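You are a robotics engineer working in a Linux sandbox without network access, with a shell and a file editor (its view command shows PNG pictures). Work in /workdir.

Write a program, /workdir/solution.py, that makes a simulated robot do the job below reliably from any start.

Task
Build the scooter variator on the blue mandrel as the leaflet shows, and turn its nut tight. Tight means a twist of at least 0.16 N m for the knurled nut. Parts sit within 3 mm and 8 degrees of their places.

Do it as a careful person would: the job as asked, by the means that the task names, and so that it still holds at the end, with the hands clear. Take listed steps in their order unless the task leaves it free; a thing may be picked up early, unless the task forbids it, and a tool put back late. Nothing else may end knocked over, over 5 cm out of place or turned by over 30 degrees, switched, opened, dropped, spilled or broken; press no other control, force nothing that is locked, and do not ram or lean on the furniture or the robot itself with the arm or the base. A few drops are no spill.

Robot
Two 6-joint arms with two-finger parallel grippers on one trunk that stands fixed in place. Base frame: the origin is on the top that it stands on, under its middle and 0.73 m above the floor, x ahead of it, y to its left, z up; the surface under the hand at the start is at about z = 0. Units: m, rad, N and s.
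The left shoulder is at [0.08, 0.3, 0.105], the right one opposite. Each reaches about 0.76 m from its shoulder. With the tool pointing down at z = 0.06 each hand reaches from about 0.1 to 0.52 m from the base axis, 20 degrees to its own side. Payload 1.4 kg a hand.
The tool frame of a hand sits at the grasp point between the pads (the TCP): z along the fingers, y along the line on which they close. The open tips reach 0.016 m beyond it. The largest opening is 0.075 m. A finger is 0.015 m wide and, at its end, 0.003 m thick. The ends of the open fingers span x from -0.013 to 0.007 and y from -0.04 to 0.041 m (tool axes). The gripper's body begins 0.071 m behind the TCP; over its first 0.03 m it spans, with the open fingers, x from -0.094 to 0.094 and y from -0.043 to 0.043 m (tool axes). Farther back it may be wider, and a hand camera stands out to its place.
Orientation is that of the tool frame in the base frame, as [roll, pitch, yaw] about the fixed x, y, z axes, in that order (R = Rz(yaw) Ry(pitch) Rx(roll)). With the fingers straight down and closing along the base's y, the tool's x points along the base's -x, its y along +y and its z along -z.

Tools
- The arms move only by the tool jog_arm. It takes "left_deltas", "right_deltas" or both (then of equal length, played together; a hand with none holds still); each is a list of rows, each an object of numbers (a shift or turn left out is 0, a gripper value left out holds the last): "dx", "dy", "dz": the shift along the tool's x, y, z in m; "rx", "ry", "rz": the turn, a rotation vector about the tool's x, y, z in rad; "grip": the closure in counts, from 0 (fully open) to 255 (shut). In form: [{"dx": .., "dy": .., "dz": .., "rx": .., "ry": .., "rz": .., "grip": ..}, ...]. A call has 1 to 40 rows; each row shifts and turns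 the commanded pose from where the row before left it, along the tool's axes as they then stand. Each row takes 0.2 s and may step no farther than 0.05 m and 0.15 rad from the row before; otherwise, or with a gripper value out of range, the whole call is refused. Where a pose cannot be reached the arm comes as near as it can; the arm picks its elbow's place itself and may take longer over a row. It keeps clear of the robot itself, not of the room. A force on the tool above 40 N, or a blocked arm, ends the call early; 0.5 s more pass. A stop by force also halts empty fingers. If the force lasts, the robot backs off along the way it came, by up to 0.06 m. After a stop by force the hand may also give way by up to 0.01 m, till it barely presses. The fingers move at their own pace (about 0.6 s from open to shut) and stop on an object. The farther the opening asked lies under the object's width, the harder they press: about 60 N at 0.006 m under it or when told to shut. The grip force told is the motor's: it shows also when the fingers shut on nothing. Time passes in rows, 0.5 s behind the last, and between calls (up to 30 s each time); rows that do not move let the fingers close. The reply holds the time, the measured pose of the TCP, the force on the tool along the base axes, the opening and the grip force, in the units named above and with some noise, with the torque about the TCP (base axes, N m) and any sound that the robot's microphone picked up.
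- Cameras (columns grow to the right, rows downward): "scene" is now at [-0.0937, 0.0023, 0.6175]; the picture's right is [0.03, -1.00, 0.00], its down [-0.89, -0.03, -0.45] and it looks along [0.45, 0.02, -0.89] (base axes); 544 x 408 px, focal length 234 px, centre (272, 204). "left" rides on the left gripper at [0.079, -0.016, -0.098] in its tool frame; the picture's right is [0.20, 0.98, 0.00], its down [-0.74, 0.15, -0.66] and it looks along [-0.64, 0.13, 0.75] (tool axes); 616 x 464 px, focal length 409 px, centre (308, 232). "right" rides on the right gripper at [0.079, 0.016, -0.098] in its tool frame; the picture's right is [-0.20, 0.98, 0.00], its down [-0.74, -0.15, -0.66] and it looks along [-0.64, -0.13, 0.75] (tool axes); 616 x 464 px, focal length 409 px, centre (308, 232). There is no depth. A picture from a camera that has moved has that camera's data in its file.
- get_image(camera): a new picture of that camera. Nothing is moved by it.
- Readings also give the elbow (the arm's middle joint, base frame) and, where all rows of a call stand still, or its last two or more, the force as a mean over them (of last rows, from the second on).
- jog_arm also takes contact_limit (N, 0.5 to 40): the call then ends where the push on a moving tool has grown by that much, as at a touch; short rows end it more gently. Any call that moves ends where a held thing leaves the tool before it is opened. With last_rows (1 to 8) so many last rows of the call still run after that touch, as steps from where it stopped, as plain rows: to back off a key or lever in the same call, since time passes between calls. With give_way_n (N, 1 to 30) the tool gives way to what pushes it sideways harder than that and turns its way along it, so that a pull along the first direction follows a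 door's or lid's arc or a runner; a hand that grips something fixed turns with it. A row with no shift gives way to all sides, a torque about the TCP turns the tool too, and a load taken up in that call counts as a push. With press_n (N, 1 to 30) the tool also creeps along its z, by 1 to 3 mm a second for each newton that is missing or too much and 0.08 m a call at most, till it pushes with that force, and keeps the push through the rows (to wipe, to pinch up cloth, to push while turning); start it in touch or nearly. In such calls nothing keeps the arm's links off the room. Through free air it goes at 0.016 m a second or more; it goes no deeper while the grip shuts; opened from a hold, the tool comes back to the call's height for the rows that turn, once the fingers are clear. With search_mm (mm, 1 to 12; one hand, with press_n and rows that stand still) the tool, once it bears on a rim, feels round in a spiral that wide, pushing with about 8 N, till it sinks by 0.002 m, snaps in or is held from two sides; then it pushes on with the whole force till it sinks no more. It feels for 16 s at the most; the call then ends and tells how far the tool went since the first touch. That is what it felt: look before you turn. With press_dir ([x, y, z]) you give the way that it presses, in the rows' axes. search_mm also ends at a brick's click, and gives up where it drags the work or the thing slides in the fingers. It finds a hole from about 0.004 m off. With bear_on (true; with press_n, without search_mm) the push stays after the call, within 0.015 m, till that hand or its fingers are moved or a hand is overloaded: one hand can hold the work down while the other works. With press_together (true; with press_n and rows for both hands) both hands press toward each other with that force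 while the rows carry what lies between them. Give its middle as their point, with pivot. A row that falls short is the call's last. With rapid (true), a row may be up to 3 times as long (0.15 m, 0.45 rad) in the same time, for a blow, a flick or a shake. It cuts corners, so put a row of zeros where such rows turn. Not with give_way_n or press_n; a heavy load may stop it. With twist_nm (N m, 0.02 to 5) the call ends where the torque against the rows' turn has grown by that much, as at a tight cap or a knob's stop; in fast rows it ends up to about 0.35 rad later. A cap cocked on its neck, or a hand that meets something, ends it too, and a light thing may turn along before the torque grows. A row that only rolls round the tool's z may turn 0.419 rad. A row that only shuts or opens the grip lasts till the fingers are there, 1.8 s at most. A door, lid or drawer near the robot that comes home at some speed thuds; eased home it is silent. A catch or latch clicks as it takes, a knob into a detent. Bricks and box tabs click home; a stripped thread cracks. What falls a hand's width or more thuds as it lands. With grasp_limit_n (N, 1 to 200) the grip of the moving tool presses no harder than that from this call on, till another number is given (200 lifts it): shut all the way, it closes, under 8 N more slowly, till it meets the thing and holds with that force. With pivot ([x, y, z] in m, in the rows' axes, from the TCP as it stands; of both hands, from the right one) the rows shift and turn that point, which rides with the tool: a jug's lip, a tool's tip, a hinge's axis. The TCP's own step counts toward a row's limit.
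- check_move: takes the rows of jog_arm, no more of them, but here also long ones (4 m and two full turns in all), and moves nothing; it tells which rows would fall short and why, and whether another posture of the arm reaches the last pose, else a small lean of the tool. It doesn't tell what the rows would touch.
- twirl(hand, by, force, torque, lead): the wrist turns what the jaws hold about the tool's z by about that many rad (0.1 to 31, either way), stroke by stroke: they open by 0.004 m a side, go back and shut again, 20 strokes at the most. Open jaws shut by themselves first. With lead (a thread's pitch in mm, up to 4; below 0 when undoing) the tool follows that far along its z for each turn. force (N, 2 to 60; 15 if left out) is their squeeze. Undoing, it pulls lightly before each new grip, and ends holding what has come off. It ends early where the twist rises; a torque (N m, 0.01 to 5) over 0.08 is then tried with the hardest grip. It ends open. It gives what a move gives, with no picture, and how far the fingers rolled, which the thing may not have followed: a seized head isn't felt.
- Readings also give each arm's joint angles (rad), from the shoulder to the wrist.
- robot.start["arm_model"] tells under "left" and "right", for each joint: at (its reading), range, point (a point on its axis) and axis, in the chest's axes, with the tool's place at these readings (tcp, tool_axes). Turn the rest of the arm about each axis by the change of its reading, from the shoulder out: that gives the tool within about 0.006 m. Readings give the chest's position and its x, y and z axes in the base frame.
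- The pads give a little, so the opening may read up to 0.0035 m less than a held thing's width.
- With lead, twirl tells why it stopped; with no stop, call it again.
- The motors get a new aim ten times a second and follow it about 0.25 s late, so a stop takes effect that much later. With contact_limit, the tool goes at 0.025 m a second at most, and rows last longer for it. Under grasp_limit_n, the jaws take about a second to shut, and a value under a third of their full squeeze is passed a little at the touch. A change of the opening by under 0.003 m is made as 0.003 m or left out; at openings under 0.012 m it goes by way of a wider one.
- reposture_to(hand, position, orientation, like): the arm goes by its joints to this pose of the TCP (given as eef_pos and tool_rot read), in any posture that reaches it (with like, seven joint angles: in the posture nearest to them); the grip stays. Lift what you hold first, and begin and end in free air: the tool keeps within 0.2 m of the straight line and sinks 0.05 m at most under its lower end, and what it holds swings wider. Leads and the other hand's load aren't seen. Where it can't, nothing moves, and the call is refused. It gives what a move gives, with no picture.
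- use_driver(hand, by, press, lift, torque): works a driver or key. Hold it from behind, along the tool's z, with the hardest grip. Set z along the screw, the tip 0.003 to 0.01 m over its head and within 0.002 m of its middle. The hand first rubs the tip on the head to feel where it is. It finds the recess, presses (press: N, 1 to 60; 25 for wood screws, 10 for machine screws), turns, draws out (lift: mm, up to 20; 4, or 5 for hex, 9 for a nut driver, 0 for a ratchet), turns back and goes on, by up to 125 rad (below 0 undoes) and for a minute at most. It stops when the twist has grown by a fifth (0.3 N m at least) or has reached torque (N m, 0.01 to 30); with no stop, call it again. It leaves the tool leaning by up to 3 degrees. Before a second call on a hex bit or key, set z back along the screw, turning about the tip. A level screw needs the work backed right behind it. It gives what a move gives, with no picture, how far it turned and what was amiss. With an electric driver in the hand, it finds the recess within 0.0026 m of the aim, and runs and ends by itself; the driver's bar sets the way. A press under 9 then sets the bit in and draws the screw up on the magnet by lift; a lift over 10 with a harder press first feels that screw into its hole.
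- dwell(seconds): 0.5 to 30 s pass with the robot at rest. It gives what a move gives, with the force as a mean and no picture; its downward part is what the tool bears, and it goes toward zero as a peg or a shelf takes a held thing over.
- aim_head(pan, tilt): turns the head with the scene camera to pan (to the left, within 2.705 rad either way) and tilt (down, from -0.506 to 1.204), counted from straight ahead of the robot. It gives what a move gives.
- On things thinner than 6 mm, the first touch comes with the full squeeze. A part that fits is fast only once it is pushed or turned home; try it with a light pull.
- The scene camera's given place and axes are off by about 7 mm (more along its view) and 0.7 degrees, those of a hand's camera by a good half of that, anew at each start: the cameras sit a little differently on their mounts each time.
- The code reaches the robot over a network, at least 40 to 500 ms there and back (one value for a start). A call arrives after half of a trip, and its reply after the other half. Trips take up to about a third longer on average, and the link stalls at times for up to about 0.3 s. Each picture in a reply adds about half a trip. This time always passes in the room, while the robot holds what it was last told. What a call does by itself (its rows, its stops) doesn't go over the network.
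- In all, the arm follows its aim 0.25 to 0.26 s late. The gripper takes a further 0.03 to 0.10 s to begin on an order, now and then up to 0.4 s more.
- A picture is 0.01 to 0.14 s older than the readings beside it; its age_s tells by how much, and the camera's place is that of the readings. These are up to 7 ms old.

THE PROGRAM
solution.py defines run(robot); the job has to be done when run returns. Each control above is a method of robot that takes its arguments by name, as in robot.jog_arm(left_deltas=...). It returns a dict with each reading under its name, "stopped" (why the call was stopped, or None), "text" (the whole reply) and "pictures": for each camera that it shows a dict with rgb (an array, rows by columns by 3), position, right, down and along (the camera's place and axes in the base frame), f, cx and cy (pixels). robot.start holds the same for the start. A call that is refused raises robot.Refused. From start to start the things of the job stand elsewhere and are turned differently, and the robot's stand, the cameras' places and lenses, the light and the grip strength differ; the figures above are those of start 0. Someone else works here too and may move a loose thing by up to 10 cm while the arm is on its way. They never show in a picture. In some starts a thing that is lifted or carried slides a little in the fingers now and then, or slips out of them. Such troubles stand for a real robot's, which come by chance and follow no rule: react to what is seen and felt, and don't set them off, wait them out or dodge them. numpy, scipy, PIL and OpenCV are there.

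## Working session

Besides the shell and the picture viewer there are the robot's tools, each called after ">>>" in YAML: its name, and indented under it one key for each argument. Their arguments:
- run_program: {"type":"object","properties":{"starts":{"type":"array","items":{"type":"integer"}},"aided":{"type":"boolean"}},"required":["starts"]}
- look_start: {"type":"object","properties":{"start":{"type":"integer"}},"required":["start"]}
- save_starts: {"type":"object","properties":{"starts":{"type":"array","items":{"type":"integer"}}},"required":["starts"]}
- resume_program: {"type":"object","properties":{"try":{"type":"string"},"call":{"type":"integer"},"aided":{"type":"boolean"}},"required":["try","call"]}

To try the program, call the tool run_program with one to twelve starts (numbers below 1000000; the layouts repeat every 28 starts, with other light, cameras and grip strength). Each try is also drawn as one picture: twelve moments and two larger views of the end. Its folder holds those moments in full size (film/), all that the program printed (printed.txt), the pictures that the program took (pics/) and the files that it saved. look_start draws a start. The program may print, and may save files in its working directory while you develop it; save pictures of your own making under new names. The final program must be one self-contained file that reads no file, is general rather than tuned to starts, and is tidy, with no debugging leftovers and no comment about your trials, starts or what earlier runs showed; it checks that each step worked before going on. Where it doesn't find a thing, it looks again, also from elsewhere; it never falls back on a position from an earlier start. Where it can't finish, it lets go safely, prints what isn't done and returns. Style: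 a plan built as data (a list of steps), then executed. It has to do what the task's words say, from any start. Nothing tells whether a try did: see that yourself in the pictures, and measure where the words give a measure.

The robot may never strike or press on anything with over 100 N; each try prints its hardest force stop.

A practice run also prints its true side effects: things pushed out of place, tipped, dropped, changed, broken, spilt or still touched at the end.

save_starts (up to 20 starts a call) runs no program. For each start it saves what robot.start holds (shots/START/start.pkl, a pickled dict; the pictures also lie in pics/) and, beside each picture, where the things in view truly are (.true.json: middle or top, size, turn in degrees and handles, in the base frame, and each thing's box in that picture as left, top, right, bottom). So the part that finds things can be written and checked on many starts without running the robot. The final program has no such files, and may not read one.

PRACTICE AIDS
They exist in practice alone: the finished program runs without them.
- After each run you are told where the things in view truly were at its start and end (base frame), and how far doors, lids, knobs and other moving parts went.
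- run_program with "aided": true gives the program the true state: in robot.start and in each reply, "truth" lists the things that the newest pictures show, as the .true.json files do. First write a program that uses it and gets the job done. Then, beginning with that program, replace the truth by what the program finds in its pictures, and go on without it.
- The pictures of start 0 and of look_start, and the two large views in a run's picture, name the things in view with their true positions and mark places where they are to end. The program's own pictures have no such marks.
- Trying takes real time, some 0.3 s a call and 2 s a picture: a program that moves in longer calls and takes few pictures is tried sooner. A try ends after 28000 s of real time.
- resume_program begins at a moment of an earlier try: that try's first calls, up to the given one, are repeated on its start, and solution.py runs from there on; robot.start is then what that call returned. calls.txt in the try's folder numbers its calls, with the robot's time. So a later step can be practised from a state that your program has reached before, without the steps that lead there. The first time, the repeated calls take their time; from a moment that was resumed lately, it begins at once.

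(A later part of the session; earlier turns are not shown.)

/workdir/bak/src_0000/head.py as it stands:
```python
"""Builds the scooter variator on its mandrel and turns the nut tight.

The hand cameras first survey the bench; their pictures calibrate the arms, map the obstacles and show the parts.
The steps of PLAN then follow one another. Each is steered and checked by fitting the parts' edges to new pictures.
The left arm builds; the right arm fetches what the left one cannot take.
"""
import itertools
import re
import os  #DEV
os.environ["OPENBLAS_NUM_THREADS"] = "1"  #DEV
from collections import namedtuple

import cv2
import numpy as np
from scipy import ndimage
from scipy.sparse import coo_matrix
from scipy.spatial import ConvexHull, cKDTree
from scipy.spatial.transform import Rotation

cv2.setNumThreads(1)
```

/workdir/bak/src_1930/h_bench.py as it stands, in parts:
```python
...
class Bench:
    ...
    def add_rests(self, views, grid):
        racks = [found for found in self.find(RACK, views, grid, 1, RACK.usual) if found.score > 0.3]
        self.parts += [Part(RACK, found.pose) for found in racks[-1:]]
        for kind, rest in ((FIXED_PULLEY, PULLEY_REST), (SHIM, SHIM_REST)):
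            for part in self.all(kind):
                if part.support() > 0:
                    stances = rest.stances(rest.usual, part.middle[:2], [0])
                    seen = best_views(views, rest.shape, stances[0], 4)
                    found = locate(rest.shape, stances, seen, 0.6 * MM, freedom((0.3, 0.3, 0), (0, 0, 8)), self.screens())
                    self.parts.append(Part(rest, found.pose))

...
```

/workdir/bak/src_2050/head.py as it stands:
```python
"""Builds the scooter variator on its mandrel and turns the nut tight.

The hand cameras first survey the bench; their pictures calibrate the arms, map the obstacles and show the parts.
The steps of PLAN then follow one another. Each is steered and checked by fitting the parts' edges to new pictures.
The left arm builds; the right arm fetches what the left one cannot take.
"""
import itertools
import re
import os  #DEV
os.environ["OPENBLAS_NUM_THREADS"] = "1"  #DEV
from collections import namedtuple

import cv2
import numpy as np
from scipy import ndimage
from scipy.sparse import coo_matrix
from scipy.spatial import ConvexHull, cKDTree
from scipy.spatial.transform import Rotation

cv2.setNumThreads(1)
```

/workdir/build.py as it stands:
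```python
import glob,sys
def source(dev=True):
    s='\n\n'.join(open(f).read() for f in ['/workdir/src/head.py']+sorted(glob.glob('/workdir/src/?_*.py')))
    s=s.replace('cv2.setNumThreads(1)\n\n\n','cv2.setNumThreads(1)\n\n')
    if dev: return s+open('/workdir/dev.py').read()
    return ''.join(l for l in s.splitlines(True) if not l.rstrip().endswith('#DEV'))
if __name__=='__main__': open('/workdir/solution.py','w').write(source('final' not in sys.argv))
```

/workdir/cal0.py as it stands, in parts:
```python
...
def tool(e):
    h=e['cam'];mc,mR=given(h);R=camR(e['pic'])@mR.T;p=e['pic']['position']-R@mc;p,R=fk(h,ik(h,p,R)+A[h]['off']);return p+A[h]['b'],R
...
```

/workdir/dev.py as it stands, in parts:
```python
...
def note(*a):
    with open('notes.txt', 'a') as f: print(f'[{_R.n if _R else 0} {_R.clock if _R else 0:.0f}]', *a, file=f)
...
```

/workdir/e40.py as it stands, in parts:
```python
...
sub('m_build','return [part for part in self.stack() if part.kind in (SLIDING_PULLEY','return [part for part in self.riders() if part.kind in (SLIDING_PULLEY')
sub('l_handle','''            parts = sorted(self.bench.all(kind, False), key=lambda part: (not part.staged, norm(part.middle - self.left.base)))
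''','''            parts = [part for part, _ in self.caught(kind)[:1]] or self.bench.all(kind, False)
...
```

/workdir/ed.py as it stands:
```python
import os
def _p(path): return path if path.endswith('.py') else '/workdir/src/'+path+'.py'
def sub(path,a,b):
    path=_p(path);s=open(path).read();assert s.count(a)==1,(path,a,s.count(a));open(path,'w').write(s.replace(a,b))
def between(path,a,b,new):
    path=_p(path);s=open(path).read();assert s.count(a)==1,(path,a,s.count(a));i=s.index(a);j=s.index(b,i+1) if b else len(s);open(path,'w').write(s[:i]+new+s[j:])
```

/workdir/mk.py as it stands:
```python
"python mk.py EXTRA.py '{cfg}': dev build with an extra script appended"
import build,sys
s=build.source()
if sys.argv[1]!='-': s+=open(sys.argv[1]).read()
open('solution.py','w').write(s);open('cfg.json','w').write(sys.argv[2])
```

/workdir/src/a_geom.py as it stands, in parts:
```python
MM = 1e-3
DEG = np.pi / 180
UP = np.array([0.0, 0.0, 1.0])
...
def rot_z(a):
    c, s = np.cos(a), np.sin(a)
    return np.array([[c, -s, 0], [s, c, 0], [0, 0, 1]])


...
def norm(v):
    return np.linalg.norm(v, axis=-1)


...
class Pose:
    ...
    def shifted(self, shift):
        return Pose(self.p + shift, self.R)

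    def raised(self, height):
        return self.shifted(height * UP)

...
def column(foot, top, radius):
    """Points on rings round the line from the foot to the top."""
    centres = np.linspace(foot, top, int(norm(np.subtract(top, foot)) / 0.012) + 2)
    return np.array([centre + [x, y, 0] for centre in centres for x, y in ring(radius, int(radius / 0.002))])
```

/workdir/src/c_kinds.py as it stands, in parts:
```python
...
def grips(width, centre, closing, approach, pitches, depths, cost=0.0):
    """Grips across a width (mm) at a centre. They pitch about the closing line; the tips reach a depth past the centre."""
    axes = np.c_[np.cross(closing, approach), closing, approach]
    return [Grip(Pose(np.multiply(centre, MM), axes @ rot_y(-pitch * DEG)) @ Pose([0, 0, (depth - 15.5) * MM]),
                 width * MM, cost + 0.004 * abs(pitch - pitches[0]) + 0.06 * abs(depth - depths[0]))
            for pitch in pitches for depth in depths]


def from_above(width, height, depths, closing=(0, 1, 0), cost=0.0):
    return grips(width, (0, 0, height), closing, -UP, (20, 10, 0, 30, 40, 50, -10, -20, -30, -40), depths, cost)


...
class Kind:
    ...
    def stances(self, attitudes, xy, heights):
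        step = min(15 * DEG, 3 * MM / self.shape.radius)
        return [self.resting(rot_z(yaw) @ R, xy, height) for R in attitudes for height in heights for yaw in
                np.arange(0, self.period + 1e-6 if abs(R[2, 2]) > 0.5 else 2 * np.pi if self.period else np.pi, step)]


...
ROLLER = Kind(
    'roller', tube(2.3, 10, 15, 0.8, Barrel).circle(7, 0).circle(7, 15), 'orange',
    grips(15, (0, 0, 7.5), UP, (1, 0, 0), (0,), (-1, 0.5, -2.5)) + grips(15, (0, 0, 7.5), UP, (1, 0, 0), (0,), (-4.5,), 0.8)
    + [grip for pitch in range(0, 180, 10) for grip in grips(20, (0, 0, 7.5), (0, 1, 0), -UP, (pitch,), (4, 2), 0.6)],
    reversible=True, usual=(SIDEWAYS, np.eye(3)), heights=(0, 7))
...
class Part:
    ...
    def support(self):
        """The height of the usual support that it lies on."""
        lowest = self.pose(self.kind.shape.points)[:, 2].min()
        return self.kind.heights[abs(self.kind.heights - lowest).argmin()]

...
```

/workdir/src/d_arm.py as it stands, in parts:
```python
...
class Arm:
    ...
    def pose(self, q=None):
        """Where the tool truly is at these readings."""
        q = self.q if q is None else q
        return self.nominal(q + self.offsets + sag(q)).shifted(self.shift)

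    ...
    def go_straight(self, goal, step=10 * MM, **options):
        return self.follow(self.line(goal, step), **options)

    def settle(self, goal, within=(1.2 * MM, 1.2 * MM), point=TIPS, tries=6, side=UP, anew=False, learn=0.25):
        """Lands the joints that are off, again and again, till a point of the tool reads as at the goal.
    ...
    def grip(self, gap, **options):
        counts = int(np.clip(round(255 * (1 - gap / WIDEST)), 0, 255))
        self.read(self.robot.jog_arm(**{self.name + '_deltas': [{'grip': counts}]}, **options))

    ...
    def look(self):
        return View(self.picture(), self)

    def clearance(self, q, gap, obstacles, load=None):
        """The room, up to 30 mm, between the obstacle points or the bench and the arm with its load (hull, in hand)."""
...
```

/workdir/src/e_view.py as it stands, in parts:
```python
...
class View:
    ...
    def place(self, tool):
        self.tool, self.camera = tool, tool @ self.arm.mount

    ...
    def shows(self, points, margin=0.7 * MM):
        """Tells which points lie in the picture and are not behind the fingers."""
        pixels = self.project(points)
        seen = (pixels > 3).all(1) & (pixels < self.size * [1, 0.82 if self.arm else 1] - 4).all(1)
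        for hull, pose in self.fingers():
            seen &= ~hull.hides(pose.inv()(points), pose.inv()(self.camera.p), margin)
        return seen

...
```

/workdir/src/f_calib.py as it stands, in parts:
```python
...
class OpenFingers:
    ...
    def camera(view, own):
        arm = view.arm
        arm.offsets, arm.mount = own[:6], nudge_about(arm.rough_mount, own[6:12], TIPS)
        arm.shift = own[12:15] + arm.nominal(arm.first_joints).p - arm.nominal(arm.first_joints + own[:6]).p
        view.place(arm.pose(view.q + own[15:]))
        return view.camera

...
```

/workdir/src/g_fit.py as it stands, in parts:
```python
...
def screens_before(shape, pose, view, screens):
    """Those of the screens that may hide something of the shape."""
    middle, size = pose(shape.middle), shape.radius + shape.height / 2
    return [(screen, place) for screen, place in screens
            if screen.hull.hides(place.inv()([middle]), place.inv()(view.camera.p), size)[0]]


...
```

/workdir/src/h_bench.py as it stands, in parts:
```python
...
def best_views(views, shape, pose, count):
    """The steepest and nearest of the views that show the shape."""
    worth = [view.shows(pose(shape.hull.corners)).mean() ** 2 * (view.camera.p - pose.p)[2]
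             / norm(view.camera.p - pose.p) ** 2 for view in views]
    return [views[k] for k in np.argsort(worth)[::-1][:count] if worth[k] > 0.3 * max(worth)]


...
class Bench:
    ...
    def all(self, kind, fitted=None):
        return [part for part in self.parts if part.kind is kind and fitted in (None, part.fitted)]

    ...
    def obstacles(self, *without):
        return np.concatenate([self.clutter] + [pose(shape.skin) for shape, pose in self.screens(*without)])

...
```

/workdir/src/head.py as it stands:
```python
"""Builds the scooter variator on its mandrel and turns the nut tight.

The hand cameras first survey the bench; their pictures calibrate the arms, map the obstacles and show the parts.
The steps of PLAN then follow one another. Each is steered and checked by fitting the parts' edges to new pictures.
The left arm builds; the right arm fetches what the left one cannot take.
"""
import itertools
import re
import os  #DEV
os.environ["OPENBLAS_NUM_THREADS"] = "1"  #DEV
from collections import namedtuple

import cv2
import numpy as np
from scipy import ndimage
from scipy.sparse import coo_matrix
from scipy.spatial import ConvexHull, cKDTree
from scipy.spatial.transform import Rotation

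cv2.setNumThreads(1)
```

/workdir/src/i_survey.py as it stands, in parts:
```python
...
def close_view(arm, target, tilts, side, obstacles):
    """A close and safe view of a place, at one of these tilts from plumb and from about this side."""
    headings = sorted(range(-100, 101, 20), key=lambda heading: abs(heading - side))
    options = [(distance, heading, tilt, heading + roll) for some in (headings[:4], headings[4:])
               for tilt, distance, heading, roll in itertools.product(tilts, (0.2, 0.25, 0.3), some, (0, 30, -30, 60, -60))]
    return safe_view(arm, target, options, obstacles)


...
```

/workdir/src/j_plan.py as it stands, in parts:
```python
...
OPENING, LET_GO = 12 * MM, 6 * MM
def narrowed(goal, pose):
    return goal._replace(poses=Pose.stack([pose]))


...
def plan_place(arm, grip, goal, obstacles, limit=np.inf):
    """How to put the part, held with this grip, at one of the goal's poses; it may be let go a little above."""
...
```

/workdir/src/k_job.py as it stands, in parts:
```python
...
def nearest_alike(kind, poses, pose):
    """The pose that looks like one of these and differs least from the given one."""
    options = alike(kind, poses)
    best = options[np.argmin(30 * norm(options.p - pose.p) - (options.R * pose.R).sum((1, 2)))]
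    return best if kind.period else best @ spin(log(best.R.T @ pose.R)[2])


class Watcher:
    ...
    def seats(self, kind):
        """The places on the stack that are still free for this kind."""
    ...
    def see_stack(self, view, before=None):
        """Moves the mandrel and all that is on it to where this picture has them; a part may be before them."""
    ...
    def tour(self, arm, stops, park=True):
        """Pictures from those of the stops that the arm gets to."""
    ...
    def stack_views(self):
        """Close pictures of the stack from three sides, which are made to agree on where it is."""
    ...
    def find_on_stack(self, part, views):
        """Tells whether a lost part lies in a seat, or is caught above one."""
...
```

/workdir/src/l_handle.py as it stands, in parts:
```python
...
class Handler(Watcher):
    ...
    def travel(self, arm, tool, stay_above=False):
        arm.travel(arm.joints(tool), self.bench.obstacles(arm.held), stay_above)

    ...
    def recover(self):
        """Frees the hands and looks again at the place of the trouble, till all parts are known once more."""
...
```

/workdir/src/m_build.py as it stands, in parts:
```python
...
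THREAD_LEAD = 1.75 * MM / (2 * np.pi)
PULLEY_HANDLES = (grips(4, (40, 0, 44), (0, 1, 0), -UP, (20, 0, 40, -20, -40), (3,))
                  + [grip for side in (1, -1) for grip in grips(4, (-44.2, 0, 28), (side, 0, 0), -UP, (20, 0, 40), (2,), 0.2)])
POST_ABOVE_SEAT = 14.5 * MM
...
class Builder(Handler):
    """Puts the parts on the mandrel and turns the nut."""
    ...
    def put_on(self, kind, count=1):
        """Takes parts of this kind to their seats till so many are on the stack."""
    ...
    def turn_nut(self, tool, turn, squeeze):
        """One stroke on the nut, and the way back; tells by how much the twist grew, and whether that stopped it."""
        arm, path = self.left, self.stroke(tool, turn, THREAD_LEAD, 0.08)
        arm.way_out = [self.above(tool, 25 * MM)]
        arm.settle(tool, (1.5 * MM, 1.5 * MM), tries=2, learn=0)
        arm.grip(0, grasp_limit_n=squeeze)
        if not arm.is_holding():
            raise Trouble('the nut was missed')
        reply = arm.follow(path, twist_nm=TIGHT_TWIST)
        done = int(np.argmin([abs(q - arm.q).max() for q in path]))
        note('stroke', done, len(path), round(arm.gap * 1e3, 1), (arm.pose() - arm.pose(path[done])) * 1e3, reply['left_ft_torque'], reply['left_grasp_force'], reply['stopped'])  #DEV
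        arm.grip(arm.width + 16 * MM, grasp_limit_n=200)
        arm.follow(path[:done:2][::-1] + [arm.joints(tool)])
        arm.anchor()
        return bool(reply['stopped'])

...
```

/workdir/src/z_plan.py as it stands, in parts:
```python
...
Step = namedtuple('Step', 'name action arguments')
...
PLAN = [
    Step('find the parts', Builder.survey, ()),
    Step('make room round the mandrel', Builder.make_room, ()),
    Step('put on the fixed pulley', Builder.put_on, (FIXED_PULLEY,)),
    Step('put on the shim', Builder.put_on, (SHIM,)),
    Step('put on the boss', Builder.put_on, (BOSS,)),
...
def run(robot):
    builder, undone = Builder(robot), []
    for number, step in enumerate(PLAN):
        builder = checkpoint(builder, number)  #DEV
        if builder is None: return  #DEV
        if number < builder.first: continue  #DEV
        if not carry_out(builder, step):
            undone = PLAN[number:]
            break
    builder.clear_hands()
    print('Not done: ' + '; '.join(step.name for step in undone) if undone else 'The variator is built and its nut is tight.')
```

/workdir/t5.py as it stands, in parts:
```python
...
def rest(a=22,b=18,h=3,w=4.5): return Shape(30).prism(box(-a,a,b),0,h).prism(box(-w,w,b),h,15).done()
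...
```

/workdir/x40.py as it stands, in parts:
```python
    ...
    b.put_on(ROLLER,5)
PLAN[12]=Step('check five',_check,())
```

>>> resume_program:
  try: "022_start55"
  call: 1004

```text
start 55: the program ran to its end; ended at 1582 s after 29 calls; force stops 0; side effects: none; picture: runs/024_start55/film.png
truly, at the start (base frame, m): blue mandrel middle [0.379, -0.003, 0.065], turned 113.0 degrees; finned fixed pulley middle [0.418, 0.226, 0.036], turned -103.0 degrees; brass shim middle [0.171, 0.117, 0.017], turned -81.0 degrees; steel boss middle [0.129, 0.019, 0.017], turned 150.0 degrees; sliding pulley middle [0.26, 0.259, 0.024], turned -6.0 degrees; orange roller middle [0.223, -0.113, 0.018], turned -23.0 degrees; orange roller middle [0.166, -0.092, 0.01], turned -82.0 degrees; orange roller middle [0.33, -0.313, 0.01], turned -101.0 degrees; orange roller middle [0.129, -0.249, 0.01], turned 65.0 degrees; orange roller middle [0.478, -0.043, 0.01], turned -117.0 degrees; orange roller middle [0.389, -0.111, 0.01], turned -24.0 degrees; gold ramp plate middle [0.395, -0.18, 0.009], turned -88.0 degrees; white slide middle [0.181, -0.014, 0.009], turned -56.0 degrees; white slide middle [0.061, -0.135, 0.009], turned 107.0 degrees; white slide middle [0.474, -0.13, 0.009], turned -112.0 degrees; dark spacer middle [0.262, 0.005, 0.005], turned -98.0 degrees
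truly, at the end (base frame, m): blue mandrel middle [0.379, -0.003, 0.065], turned 113.0 degrees; finned fixed pulley middle [0.379, -0.003, 0.044], turned -13.0 degrees; steel boss middle [0.379, -0.004, 0.075], turned 164.0 degrees; sliding pulley middle [0.379, -0.004, 0.078], turned 53.0 degrees; orange roller middle [0.389, -0.03, 0.077], turned -67.0 degrees; orange roller middle [0.406, -0.007, 0.077], turned 172.0 degrees; orange roller middle [0.33, -0.313, 0.01], turned -101.0 degrees; orange roller middle [0.352, -0.001, 0.077], turned 175.0 degrees; orange roller middle [0.368, 0.021, 0.077], turned -67.0 degrees; orange roller middle [0.395, 0.017, 0.077], turned -127.0 degrees; gold ramp plate middle [0.395, -0.18, 0.009], turned -88.0 degrees; white slide middle [0.181, -0.014, 0.009], turned -56.0 degrees; white slide middle [0.061, -0.135, 0.009], turned 107.0 degrees; white slide middle [0.474, -0.13, 0.009], turned -112.0 degrees; dark spacer middle [0.262, 0.005, 0.005], turned -98.0 degrees; knurled nut middle [0.306, -0.253, 0.007], turned 74.0 degrees
```

```bash
cd /workdir && cut -c1-130 runs/024_start55/notes.txt | tail -14; cat > x41.py <<'E'

def _check(b):
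    views=b.stack_views()
    for part in b.bench.all(ROLLER,True):
        part.fitted=False; b.find_on_stack(part,views)
    b.put_on(ROLLER,5)
    arm=b.left
    for side,radial,h in ((3,0,9),(-4.5,0,9),(5.5,2,10),(-2.5,-1,9)):
        r=min(b.bench.all(ROLLER),key=lambda r:norm(r.middle-[.35,0,.077]))
        r.fitted=False; r.aloft=True
        goal=b.goal(ROLLER); place=plan_place(arm,ROLLER.grips[0],goal,b.bench.obstacles(r)); tool=place.tool.raised(1*MM)
        arm.width=15*MM; arm.grip(21*MM); b.travel(arm,tool.raised(25*MM)); arm.settle(tool.raised(20*MM),anew=True)
        b.see_stack(arm.look(),r); place=plan_place(arm,ROLLER.grips[0],narrowed(goal,nearest_alike(ROLLER,b.seats(ROLLER),place.part)),b.bench.obstacles(r)); tool=place.tool.raised(1*MM)
        arm.settle(tool.raised(20*MM)); arm.go_straight(tool,5*MM); arm.grip(0); note('X gap',arm.gap)
        arm.go_straight(tool.raised(13*MM),5*MM); t2=tool.shifted((tool.R[:,1]*side+tool.R[:,0]*radial)*MM)
        arm.settle(t2.raised(13*MM),(.7*MM,.7*MM)); arm.go_straight(t2.raised(h*MM)); note('X off',(arm.pose()-tool)[:3]@tool.R*1e3)
        arm.grip(22*MM); arm.go_straight(t2.raised(35*MM))
        r.lost=True; r.aloft=False
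        for k in range(3):
            try:
                b.recover(); note('X found',r.fitted,r.aloft,r.pose.R[2,2],r.middle*1e3); b.put_on(ROLLER,5); break
            except Trouble as t: note('TROUBLE',t)
        else: return
PLAN[12]=Step('check five',_check,())
E
python mk.py x41.py '{"views":1,"peek":0,"attempts":1,"last":12,"resume":"022_start55/job12_call1004.pkl"}'
```

```text
[1020 1553] again roller 0.54 276 [  -0.8   -0.2   -0.8  -14.9 -108.9   -1.5]
[1020 1553] again roller 0.71 317 [ -0.6   2.9   1.  -22.5   4.9  -1. ]
[1020 1553] again roller 0.56 285 [  0.7  -0.8  -0.7 102.5  39.8  -2.3]
[1020 1553] again roller 0.66 168 [ -0.5  -0.7  -0.1  86.  -69.   -0.7]
[1020 1553] again roller 0.57 239 [   0.1    0.2   -1.5 -102.5  -40.1    1.7]
[1020 1553] turn 0 3.0 3.0
[1026 1570] stack  0.5 1479 [ 1.4 -0.3  0.9  0.1  0.3  0.8]
[1029 1574] stack  0.5 1467 [ 1.1 -0.1  0.7  0.1  0.4 -0.1]
[1030 1578] sink -1 [-0.4  0.3  4.9  1.   2.  -3. ] [5.4, -6.6, 7.7]
[1031 1580] sink -2 [  1.7   2.6   2.7   6.5 -11.4  -1.3] [-5.0, 9.7, -2.2]
[1033 1582] stack  0.51 1510 [2.5 1.6 0.8 0.1 0.7 1.7]
[1033 1582] seated roller 0.58 54 [ 0.  -0.8  0.3  0.   0.   1.7]
[1033 1582] ===== 13 check the rollers
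[1033 1582] cpu 16 real 80 MB 135
```

>>> resume_program:
  try: "022_start55"
  call: 1004

```text
start 55: the program crashed; ended at 1819 s after 161 calls; force stops 0; side effects: none; picture: runs/025_start55/film.png
truly, at the start (base frame, m): blue mandrel middle [0.379, -0.003, 0.065], turned 113.0 degrees; finned fixed pulley middle [0.418, 0.226, 0.036], turned -103.0 degrees; brass shim middle [0.171, 0.117, 0.017], turned -81.0 degrees; steel boss middle [0.129, 0.019, 0.017], turned 150.0 degrees; sliding pulley middle [0.26, 0.259, 0.024], turned -6.0 degrees; orange roller middle [0.223, -0.113, 0.018], turned -23.0 degrees; orange roller middle [0.166, -0.092, 0.01], turned -82.0 degrees; orange roller middle [0.33, -0.313, 0.01], turned -101.0 degrees; orange roller middle [0.129, -0.249, 0.01], turned 65.0 degrees; orange roller middle [0.478, -0.043, 0.01], turned -117.0 degrees; orange roller middle [0.389, -0.111, 0.01], turned -24.0 degrees; gold ramp plate middle [0.395, -0.18, 0.009], turned -88.0 degrees; white slide middle [0.181, -0.014, 0.009], turned -56.0 degrees; white slide middle [0.061, -0.135, 0.009], turned 107.0 degrees; white slide middle [0.474, -0.13, 0.009], turned -112.0 degrees; dark spacer middle [0.262, 0.005, 0.005], turned -98.0 degrees
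truly, at the end (base frame, m): blue mandrel middle [0.379, -0.003, 0.065], turned 113.0 degrees; finned fixed pulley middle [0.379, -0.003, 0.044], turned -15.0 degrees; steel boss middle [0.379, -0.003, 0.075], turned 152.0 degrees; sliding pulley middle [0.38, -0.003, 0.078], turned -37.0 degrees; orange roller middle [0.354, -0.014, 0.077], turned -157.0 degrees; orange roller middle [0.376, -0.031, 0.077], turned 83.0 degrees; orange roller middle [0.33, -0.313, 0.01], turned -101.0 degrees; orange roller middle [0.382, 0.023, 0.08], turned 131.0 degrees; orange roller middle [0.404, 0.007, 0.077], turned -157.0 degrees; orange roller middle [0.402, -0.02, 0.077], turned 143.0 degrees; gold ramp plate middle [0.395, -0.18, 0.009], turned -88.0 degrees; white slide middle [0.181, -0.014, 0.009], turned -56.0 degrees; white slide middle [0.061, -0.135, 0.009], turned 107.0 degrees; dark spacer middle [0.262, 0.005, 0.005], turned -98.0 degrees; knurled nut middle [0.306, -0.253, 0.007], turned 74.0 degrees; pulley rest middle [0.419, 0.226, 0.022], turned -103.0 degrees
Traceback (most recent call last):
  File "solution.py", line 2645, in run
    try: _run(_R)
         ~~~~^^^^
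  File "solution.py", line 2556, in run
    if not carry_out(builder, step):
           ~~~~~~~~~^^^^^^^^^^^^^^^
  File "solution.py", line 2542, in carry_out
    step.action(builder, *step.arguments)
    ~~~~~~~~~~~^^^^^^^^^^^^^^^^^^^^^^^^^^
  File "solution.py", line 2660, in _check
    goal=b.goal(ROLLER); place=plan_place(arm,ROLLER.grips[0],goal,b.bench.obstacles(r)); tool=place.tool.raised(1*MM)
                                                                                               ^^^^^^^^^^^^^^^^^
AttributeError: 'NoneType' object has no attribute 'raised'
```

```bash
cd /workdir && cut -c1-130 runs/025_start55/notes.txt | grep -v " stack \| search " | tail -70
```

```text
[1004 0] ===== 12 check five
[1020 1554] again roller 0.58 292 [  -0.8   -0.1   -0.9  -14.1 -109.1   -1.3]
[1020 1554] again roller 0.67 394 [ -0.6   2.9   0.4 -23.6   4.5  -1.1]
[1020 1554] again roller 0.57 286 [  0.7  -0.8  -0.6 102.6  39.6  -2.2]
[1020 1554] again roller 0.67 170 [ -0.3  -0.8  -0.1  86.2 -68.8  -0.5]
[1020 1554] again roller 0.58 232 [   0.1    0.2   -1.7 -102.5  -40.1    1.5]
[1020 1554] turn 0 3.0 3.0
[1030 1579] sink -1 [-0.8  1.2  3.4  8.3 -2.5 -0.6] [2.4, -2.5, 8.5]
[1031 1581] sink -2 [-0.4  3.2  1.4 11.5  1.2  2.4] [-5.4, 8.2, -0.7]
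[1033 1583] seated roller 0.6 81 [ 0.5 -0.8 -0.4 -1.5  0.1  2. ]
[1044 1599] X gap 0.0137
[1048 1606] X off [-3.   3.8 -9.9]
[1069 1641] again roller 0.65 440 [-0.5 -2.9 -1.2 51.6 -7.2 -1. ]
[1069 1641] X found False True 0.7845523128880535 [350.1  -6.3  77.5]
[1069 1641] turn 60 1.2626209819312746 0.7978018767907848
[1097 1694] sink -1 [-1.7  0.3  3.  -1.   5.1  3.7] [7.9, -8.4, 3.1]
[1098 1696] sink -2 [ -5.9  -3.3   0.8 -17.4  25.3  -4.2] [-10.7, 4.7, -2.4]
[1100 1698] seated roller 0.26 54 [ 0.5  0.5 -0.4 -0.5  1.1  1.4]
[1100 1698] TROUBLE the roller is not seen in its seat
[1119 1732] again roller 0.7 394 [  0.2  -1.6  -0.7  11.6 -50.6   1.6]
[1119 1732] X found False True 0.7843797602112403 [373.1  20.5  77. ]
[1131 1754] sink -1 [-2.2  1.4  5.2  4.6 -4.2  1.7] [9.3, -4.9, 5.5]
[1132 1756] sink -2 [-10.6  -0.1   5.3  -0.1  34.3   3.2] [-12.2, 5.5, -1.2]
[1134 1757] seated roller 0.09 55 [ 0.  -0.1  0.4  0.  -0.1  0.7]
[1134 1757] TROUBLE the roller is not seen in its seat
[1153 1798] again roller 0.72 392 [ -0.6  -2.3  -0.1  12.8 -50.1   2.4]
[1153 1798] X found False True 0.7808970376852041 [373.1  21.   77.2]
[1162 1815] sink -1 [-3.8  2.2  0.5  8.3 14.8  0.3] [4.6, -2.6, 4.3]
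[1163 1817] sink -2 [ -6.1  -2.    0.4 -11.8  24.1   1.2] [-12.3, 5.5, -1.8]
[1165 1819] seated roller 0.44 93 [-0.7 -0.1 -0.1 -0.2  0.7 -0.1]
[1165 1819] Traceback (most recent call last):
  File "solution.py", line 2645, in run
    try: _run(_R)
         ~~~~^^^^
  File "solution.py", line 2556, in run
    if not carry_out(builder, step):
           ~~~~~~~~~^^^^^^^^^^^^^^^
  File "solution.py", line 2542, in carry_out
    step.action(builder, *step.arguments)
    ~~~~~~~~~~~^^^^^^^^^^^^^^^^^^^^^^^^^^
  File "solution.py", line 2660, in _check
    goal=b.goal(ROLLER); place=plan_place(arm,ROLLER.grips[0],goal,b.bench.obstacles(r)); tool=place.tool.raised(1*MM)
                                                                                               ^^^^^^^^^^^^^^^^^
AttributeError: 'NoneType' object has no attribute 'raised'

[1165 1819] cpu 56 real 523 MB 138
```

```bash
cd /workdir && cat chk.py build.py && python build.py final && python chk.py | cut -c1-220
```

```text
"crude undefined-name and attribute check of solution.py"
import ast,builtins,symtable,sys
s=open('solution.py').read(); t=symtable.symtable(s,'s','exec')
top={x.get_name() for x in t.get_symbols() if x.is_assigned() or x.is_imported() or x.is_namespace()}
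used=set()
def walk(t):
    for x in t.get_symbols():
        if x.is_global() and x.is_referenced():
            used.add(x.get_name())
            if x.get_name() not in top and not hasattr(builtins,x.get_name()): print('undefined',x.get_name(),'in',t.get_name())
        if t.get_type()=='function' and x.is_local() and not x.is_referenced() and not x.is_parameter() and not x.get_name().startswith('_') and not any(x.get_name() in [y.get_name() for y in c.get_symbols()] for c in t.get_children()): print('unused local',x.get_name(),'in',t.get_name())
    for c in t.get_children(): walk(c)
walk(t)
print('unused globals',sorted(top-used))
tr=ast.parse(s); defs=set(); uses=set()
for n in ast.walk(tr):
    if isinstance(n,ast.FunctionDef): defs.add(n.name)
    if isinstance(n,ast.Attribute): (defs if isinstance(n.ctx,ast.Store) else uses).add(n.attr)
    if isinstance(n,ast.Name): uses.add(n.id) if isinstance(n.ctx,ast.Load) else 0
for n in ast.walk(tr):
    if isinstance(n,ast.Attribute) and isinstance(n.value,ast.Name) and n.value.id in('self','arm','part','view','builder','Builder') and n.attr not in defs: print('attr?',n.value.id,n.attr,n.lineno)
print('unused defs',sorted(d for d in defs-uses if not d.startswith('__')))
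print('long lines',[i+1 for i,l in enumerate(s.split('# ======')[0].split('\n')) if len(l)>125 and not l.endswith('#DEV')])
import glob,sys
def source(dev=True):
    s='\n\n'.join(open(f).read() for f in ['/workdir/src/head.py']+sorted(glob.glob('/workdir/src/?_*.py')))
    s=s.replace('cv2.setNumThreads(1)\n\n\n','cv2.setNumThreads(1)\n\n')
    if dev: return s+open('/workdir/dev.py').read()
    return ''.join(l for l in s.splitlines(True) if not l.rstrip().endswith('#DEV'))
if __name__=='__main__': open('/workdir/solution.py','w').write(source('final' not in sys.argv))
unused local axes in grips
unused local step in stances
unused local behind in clearance
unused local high in clearance
unused local body in is_barred
unused local chance in detours
unused local channels in colours
unused local now in calibrate
unused local middle in screens_before
unused local size in screens_before
unused local total in colour_spots
unused local shape in review
unused local screens in review
unused local x in bench_tint
unused local y in bench_tint
unused local pulley in seats
unused local screens in see_stack
unused local free in see_stack
unused local reach in see_stack
unused local poses in see_stack
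unused local level in search_stack
unused local rough in search_stack
unused local taken in find_on_stack
unused local heights in find_on_stack
unused local leans in find_on_stack
unused local outward in staging_goals
unused local tilts in staging_goals
unused local views in recover
unused local press in wiggle_down
unused globals ['all_round', 'fin_grip', 'run']
attr? self CELL 178
attr? self CELL 178
attr? self CELL 252
attr? self CORNERS 991
attr? self CORNERS 991
attr? self CELL 260
attr? self CELL 236
unused defs ['run']
long lines [424, 1346, 1366, 1426, 1757, 2081, 2095, 2173, 2252, 2525]
```

```bash
cd /workdir && for n in 424 1346 1366 1426 1757 2081 2095 2173 2252 2525; do sed -n "${n}p" solution.py; done; cat src/head.py src/i_survey.py
```

```text
    'gold', [grip for angle in range(0, 120, 10) for grip in from_above(26, 14, (4, 2), rot_z(angle * DEG)[:, 1])], period=120,
            plain = [view for view in views if norm(view.camera.p - part.middle) < 0.5 and view.shows(part.pose(shape.points)).mean() > 0.8
                if part.support() > 0 and not part.aloft and not known and (seen := best_views(views, rest.shape, stances[0], 4)):
    """The leaflets that lean behind this workplace and the next: each as a plane x = (1, y, z) @ factors, and its span in y."""
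        for view in self.tour(self.left, [close_view(self.left, part.middle, (60, 54, 48), 0, self.bench.obstacles())], False):
        later = np.r_[self.bench.obstacles(*loose), column(foot, foot + 0.07 * UP, 0.055), column(foot, foot + 0.105 * UP, 0.046)]
        return min(loose, key=lambda other: self.left.clearance(q, plan.grip.width + OPENING, other.pose(other.kind.shape.skin)))
                  + [grip for side in (1, -1) for grip in grips(4, (-44.2, 0, 28), (side, 0, 0), -UP, (20, 0, 40), (2,), 0.2)])
        """Lowers the held ring down the shaft through these heights; where it sticks, it is set down anew, a little aside."""
    print('Not done: ' + '; '.join(step.name for step in undone) if undone else 'The variator is built and its nut is tight.')
"""Builds the scooter variator on its mandrel and turns the nut tight.

The hand cameras first survey the bench; their pictures calibrate the arms, map the obstacles and show the parts.
The steps of PLAN then follow one another. Each is steered and checked by fitting the parts' edges to new pictures.
The left arm builds; the right arm fetches what the left one cannot take.
"""
import itertools
import re
import os  #DEV
os.environ["OPENBLAS_NUM_THREADS"] = "1"  #DEV
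from collections import namedtuple

import cv2
import numpy as np
from scipy import ndimage
from scipy.sparse import coo_matrix
from scipy.spatial import ConvexHull, cKDTree
from scipy.spatial.transform import Rotation

cv2.setNumThreads(1)
# ---------------------------------------------------------------- the survey

def unknown_bench(middle):
    """Obstacle points that cover whatever may stand on the bench, for moves before it has been seen."""
    x, y = np.mgrid[-0.1:0.8:0.025, -0.9:0.9:0.025].reshape(2, -1)
    return np.r_[ROBOT_BODY, np.c_[x, y, np.maximum(np.interp(x, (0.45, 0.55), (0.15, 0.3)),
                                                    np.interp(middle - y, (0.38, 0.46), (0.15, 0.24)))]]


def beyond_survey(middle):
    """Obstacle points that cover the next workplace; the survey sees it too poorly to map thin things there."""
    return np.mgrid[0.22:0.5:0.02, middle - 0.48:middle - 0.8:-0.02, 0.08:0.21:0.04].reshape(3, -1).T


def bench_tint(views, middle):
    x, y = np.mgrid[0.12:0.42:0.005, -0.25:0.25:0.005].reshape(2, -1)
    return np.median(np.concatenate([view.tint_at(np.c_[x, y + middle, 0 * x]) for view in views]), 0)


def leaflets(points, middle):
    """The leaflets that lean behind this workplace and the next: each as a plane x = (1, y, z) @ factors, and its span in y."""
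    points = points[(abs(points[:, 0] - 0.59) < 0.13) & (abs(points[:, 2] - 0.12) < 0.1)]
    for own in (True, False):
        x, y, z = points[(points[:, 1] > middle - 0.3) == own].T
        if len(x) > 80:
            terms, weights = np.c_[np.ones(len(x)), y, z], np.ones(len(x))
            for _ in range(30):
                factors = np.linalg.lstsq(terms * weights[:, None], x * weights, None)[0]
                misses = abs(terms @ factors - x)
                weights = (misses + 0.3 * MM) ** -0.5
            note('leaflet', len(x), round(np.median(misses) * 1e3, 1), factors.round(3).tolist())  #DEV
            if np.median(misses) < 2 * MM:
                yield factors, np.percentile(y[misses < 2 * MM], (1, 99)) + (-0.06, 0.06)


def safe_view(arm, target, options, obstacles):
    """The joint readings for the first safe one of these views (distance, heading, tilt, roll) with a free sight."""
    around = obstacles[norm((obstacles - target)[:, :2]) > 60 * MM]
    for distance, *angles in options:
        q = arm.viewpoint(target, distance, *np.multiply(angles, DEG))
        if arm.leeway(q) > 0.03 and arm.clearance(q, 0.0, obstacles) > 20 * MM:
            if angles[1] < 46 or distance_to_line(around, target, arm.pose(q)(arm.mount.p)) > 20 * MM:
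                return q
    return None


def steep_view(arm, target, roll, obstacles, height=0.35):
    """The steepest safe view of a place on the bench, with the camera rolled to about this side."""
    options = sorted(itertools.product((0.35, 0.42, 0.3), range(-135, 181, 45), range(0, 46, 9), range(-150, 151, 20)),
                     key=lambda option: 200 * abs(option[0] - height) + option[2] + 0.1 * abs(option[3] - roll))
    return safe_view(arm, target, [(high / np.cos(tilt * DEG), heading, tilt, turn)
                                   for high, heading, tilt, turn in options], obstacles)


def close_view(arm, target, tilts, side, obstacles):
    """A close and safe view of a place, at one of these tilts from plumb and from about this side."""
    headings = sorted(range(-100, 101, 20), key=lambda heading: abs(heading - side))
    options = [(distance, heading, tilt, heading + roll) for some in (headings[:4], headings[4:])
               for tilt, distance, heading, roll in itertools.product(tilts, (0.2, 0.25, 0.3), some, (0, 30, -30, 60, -60))]
    return safe_view(arm, target, options, obstacles)


def bench_targets(arm, middle):
    """Places all over the arm's share of the bench."""
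    targets = [np.array([x, y, 0]) for x in (0.08, 0.24, 0.39, 0.53) for y in middle + np.linspace(-0.33, 0.3, 5)]
    return [p for p in targets if 0.12 < norm(p - arm.base) < 0.6 and p[1] * arm.side > -0.16]


def bench_stops(arm, middle, obstacles, shift=(0, 0)):
    """Steep views of the arm's share of the bench; a shift also changes their rolls."""
    return [steep_view(arm, p + [*shift, 0], 100 * (-1) ** k * np.cos(bearing(np.array(shift))), obstacles)
            for k, p in enumerate(bench_targets(arm, middle))]


def survey_stops(arm, middle, obstacles):
    """Steep views of the bench, and slanted ones that bring every joint into play."""
    stops = bench_stops(arm, middle, obstacles)
    if stops:
        heading = bearing(np.mean(bench_targets(arm, middle), 0) - arm.base)
        for radius, lean, swing, tip, roll in ((0.2, 15, 0, 0, 0), (0.3, 30, -20, -25, 10), (0.3, 30, 20, 25, -10),
                                               (0.33, 55, -15, 10, 75), (0.33, 55, 15, -10, -75), (0.2, 20, 0, 30, 50)):
            q = arm.posture(heading, radius, 0.23, lean * DEG) + np.array([swing, 0, 0, 0, tip, roll]) * DEG
            if arm.leeway(q) > 0.03 and arm.clearance(q, 0.0, obstacles) > 20 * MM:
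                stops.append(q)
    return stops


def mandrel_side(pictures):
    """The y of the bluest round patch that the head's pictures show on the bench; None if there is none."""
    views = [View(picture) for picture in pictures]
    for view in views:
        view.bench_tint = bench_tint(views, 0.05)
    spots = colour_spots(MANDREL, views, Grid((0.12, -0.5), (0.4, 1.15), 4 * MM))
    return spots[0][1] if len(spots) else None
```

```bash
cd /workdir && cat > e41.py <<'E'
from ed import *
sub('c_kinds',"""    'gold', [grip for angle in range(0, 120, 10) for grip in from_above(26, 14, (4, 2), rot_z(angle * DEG)[:, 1])], period=120,
    weight=1.0)""","""    'gold', [grip for angle in range(0, 120, 10) for grip in from_above(26, 14, (4, 2), rot_z(angle * DEG)[:, 1])],
    period=120, weight=1.0)""")
sub('h_bench',"""            plain = [view for view in views if norm(view.camera.p - part.middle) < 0.5 and view.shows(part.pose(shape.points)).mean() > 0.8
                     and not screens_before(shape, part.pose, view, screens)]""","""            plain = [view for view in views if norm(view.camera.p - part.middle) < 0.5
                     and view.shows(part.pose(shape.points)).mean() > 0.8
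                     and not screens_before(shape, part.pose, view, screens)]""")
sub('h_bench',"""                if part.support() > 0 and not part.aloft and not known and (seen := best_views(views, rest.shape, stances[0], 4)):
""","""                seen = best_views(views, rest.shape, stances[0], 4)
                if seen and part.support() > 0 and not part.aloft and not known:
""")
sub('i_survey','''"""The leaflets that lean behind this workplace and the next: each as a plane x = (1, y, z) @ factors, and its span in y."""''','''"""The leaflets that lean behind this workplace and the next: each as a plane x = (1, y, z) @ factors, and its span."""''')
sub('k_job',"""        for view in self.tour(self.left, [close_view(self.left, part.middle, (60, 54, 48), 0, self.bench.obstacles())], False):
""","""        stop = close_view(self.left, part.middle, (60, 54, 48), 0, self.bench.obstacles())
        for view in self.tour(self.left, [stop], False):
""")
sub('l_handle',"""        later = np.r_[self.bench.obstacles(*loose), column(foot, foot + 0.07 * UP, 0.055), column(foot, foot + 0.105 * UP, 0.046)]
""","""        later = np.r_[self.bench.obstacles(*loose), column(foot, foot + 0.07 * UP, 0.055),
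                      column(foot, foot + 0.105 * UP, 0.046)]
""")
sub('l_handle',"""        return min(loose, key=lambda other: self.left.clearance(q, plan.grip.width + OPENING, other.pose(other.kind.shape.skin)))
""","""        gap = plan.grip.width + OPENING
        return min(loose, key=lambda other: self.left.clearance(q, gap, other.pose(other.kind.shape.skin)))
""")
sub('m_build',"""PULLEY_HANDLES = (grips(4, (40, 0, 44), (0, 1, 0), -UP, (20, 0, 40, -20, -40), (3,))
                  + [grip for side in (1, -1) for grip in grips(4, (-44.2, 0, 28), (side, 0, 0), -UP, (20, 0, 40), (2,), 0.2)])""","""PULLEY_HANDLES = grips(4, (40, 0, 44), (0, 1, 0), -UP, (20, 0, 40, -20, -40), (3,)) + [
    grip for side in (1, -1) for grip in grips(4, (-44.2, 0, 28), (side, 0, 0), -UP, (20, 0, 40), (2,), 0.2)]""")
sub('m_build','''"""Lowers the held ring down the shaft through these heights; where it sticks, it is set down anew, a little aside."""''','''"""Lowers the held ring down the shaft through these heights; where it sticks, it starts anew, a little aside."""''')
sub('m_build','''"""One stroke on the nut, and the way back; tells by how much the twist grew, and whether that stopped it."""''','''"""One stroke on the nut, and the way back; tells whether the twist of a tight nut stopped it."""''')
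sub('z_plan',"""    builder, undone = Builder(robot), []
""","""    builder, outcome = Builder(robot), 'The variator is built and its nut is tight.'
""")
sub('z_plan',"""            undone = PLAN[number:]
""","""            outcome = 'Not done: ' + '; '.join(rest.name for rest in PLAN[number:]) + '.'
""")
sub('z_plan',"""    print('Not done: ' + '; '.join(step.name for step in undone) if undone else 'The variator is built and its nut is tight.')""","""    print(outcome)""")
E
python e41.py && python build.py final && python chk.py | grep -v "unused local\|attr? self C"; python mk.py - '{"views":1,"peek":0,"attempts":6}'; rm -rf bak/src_0210; cp -r src bak/src_0210; df -h . | tail -1
```

```text
unused globals ['all_round', 'fin_grip', 'run']
unused defs ['run']
long lines []
/dev/vda        252G   15G   67G  19% /
```

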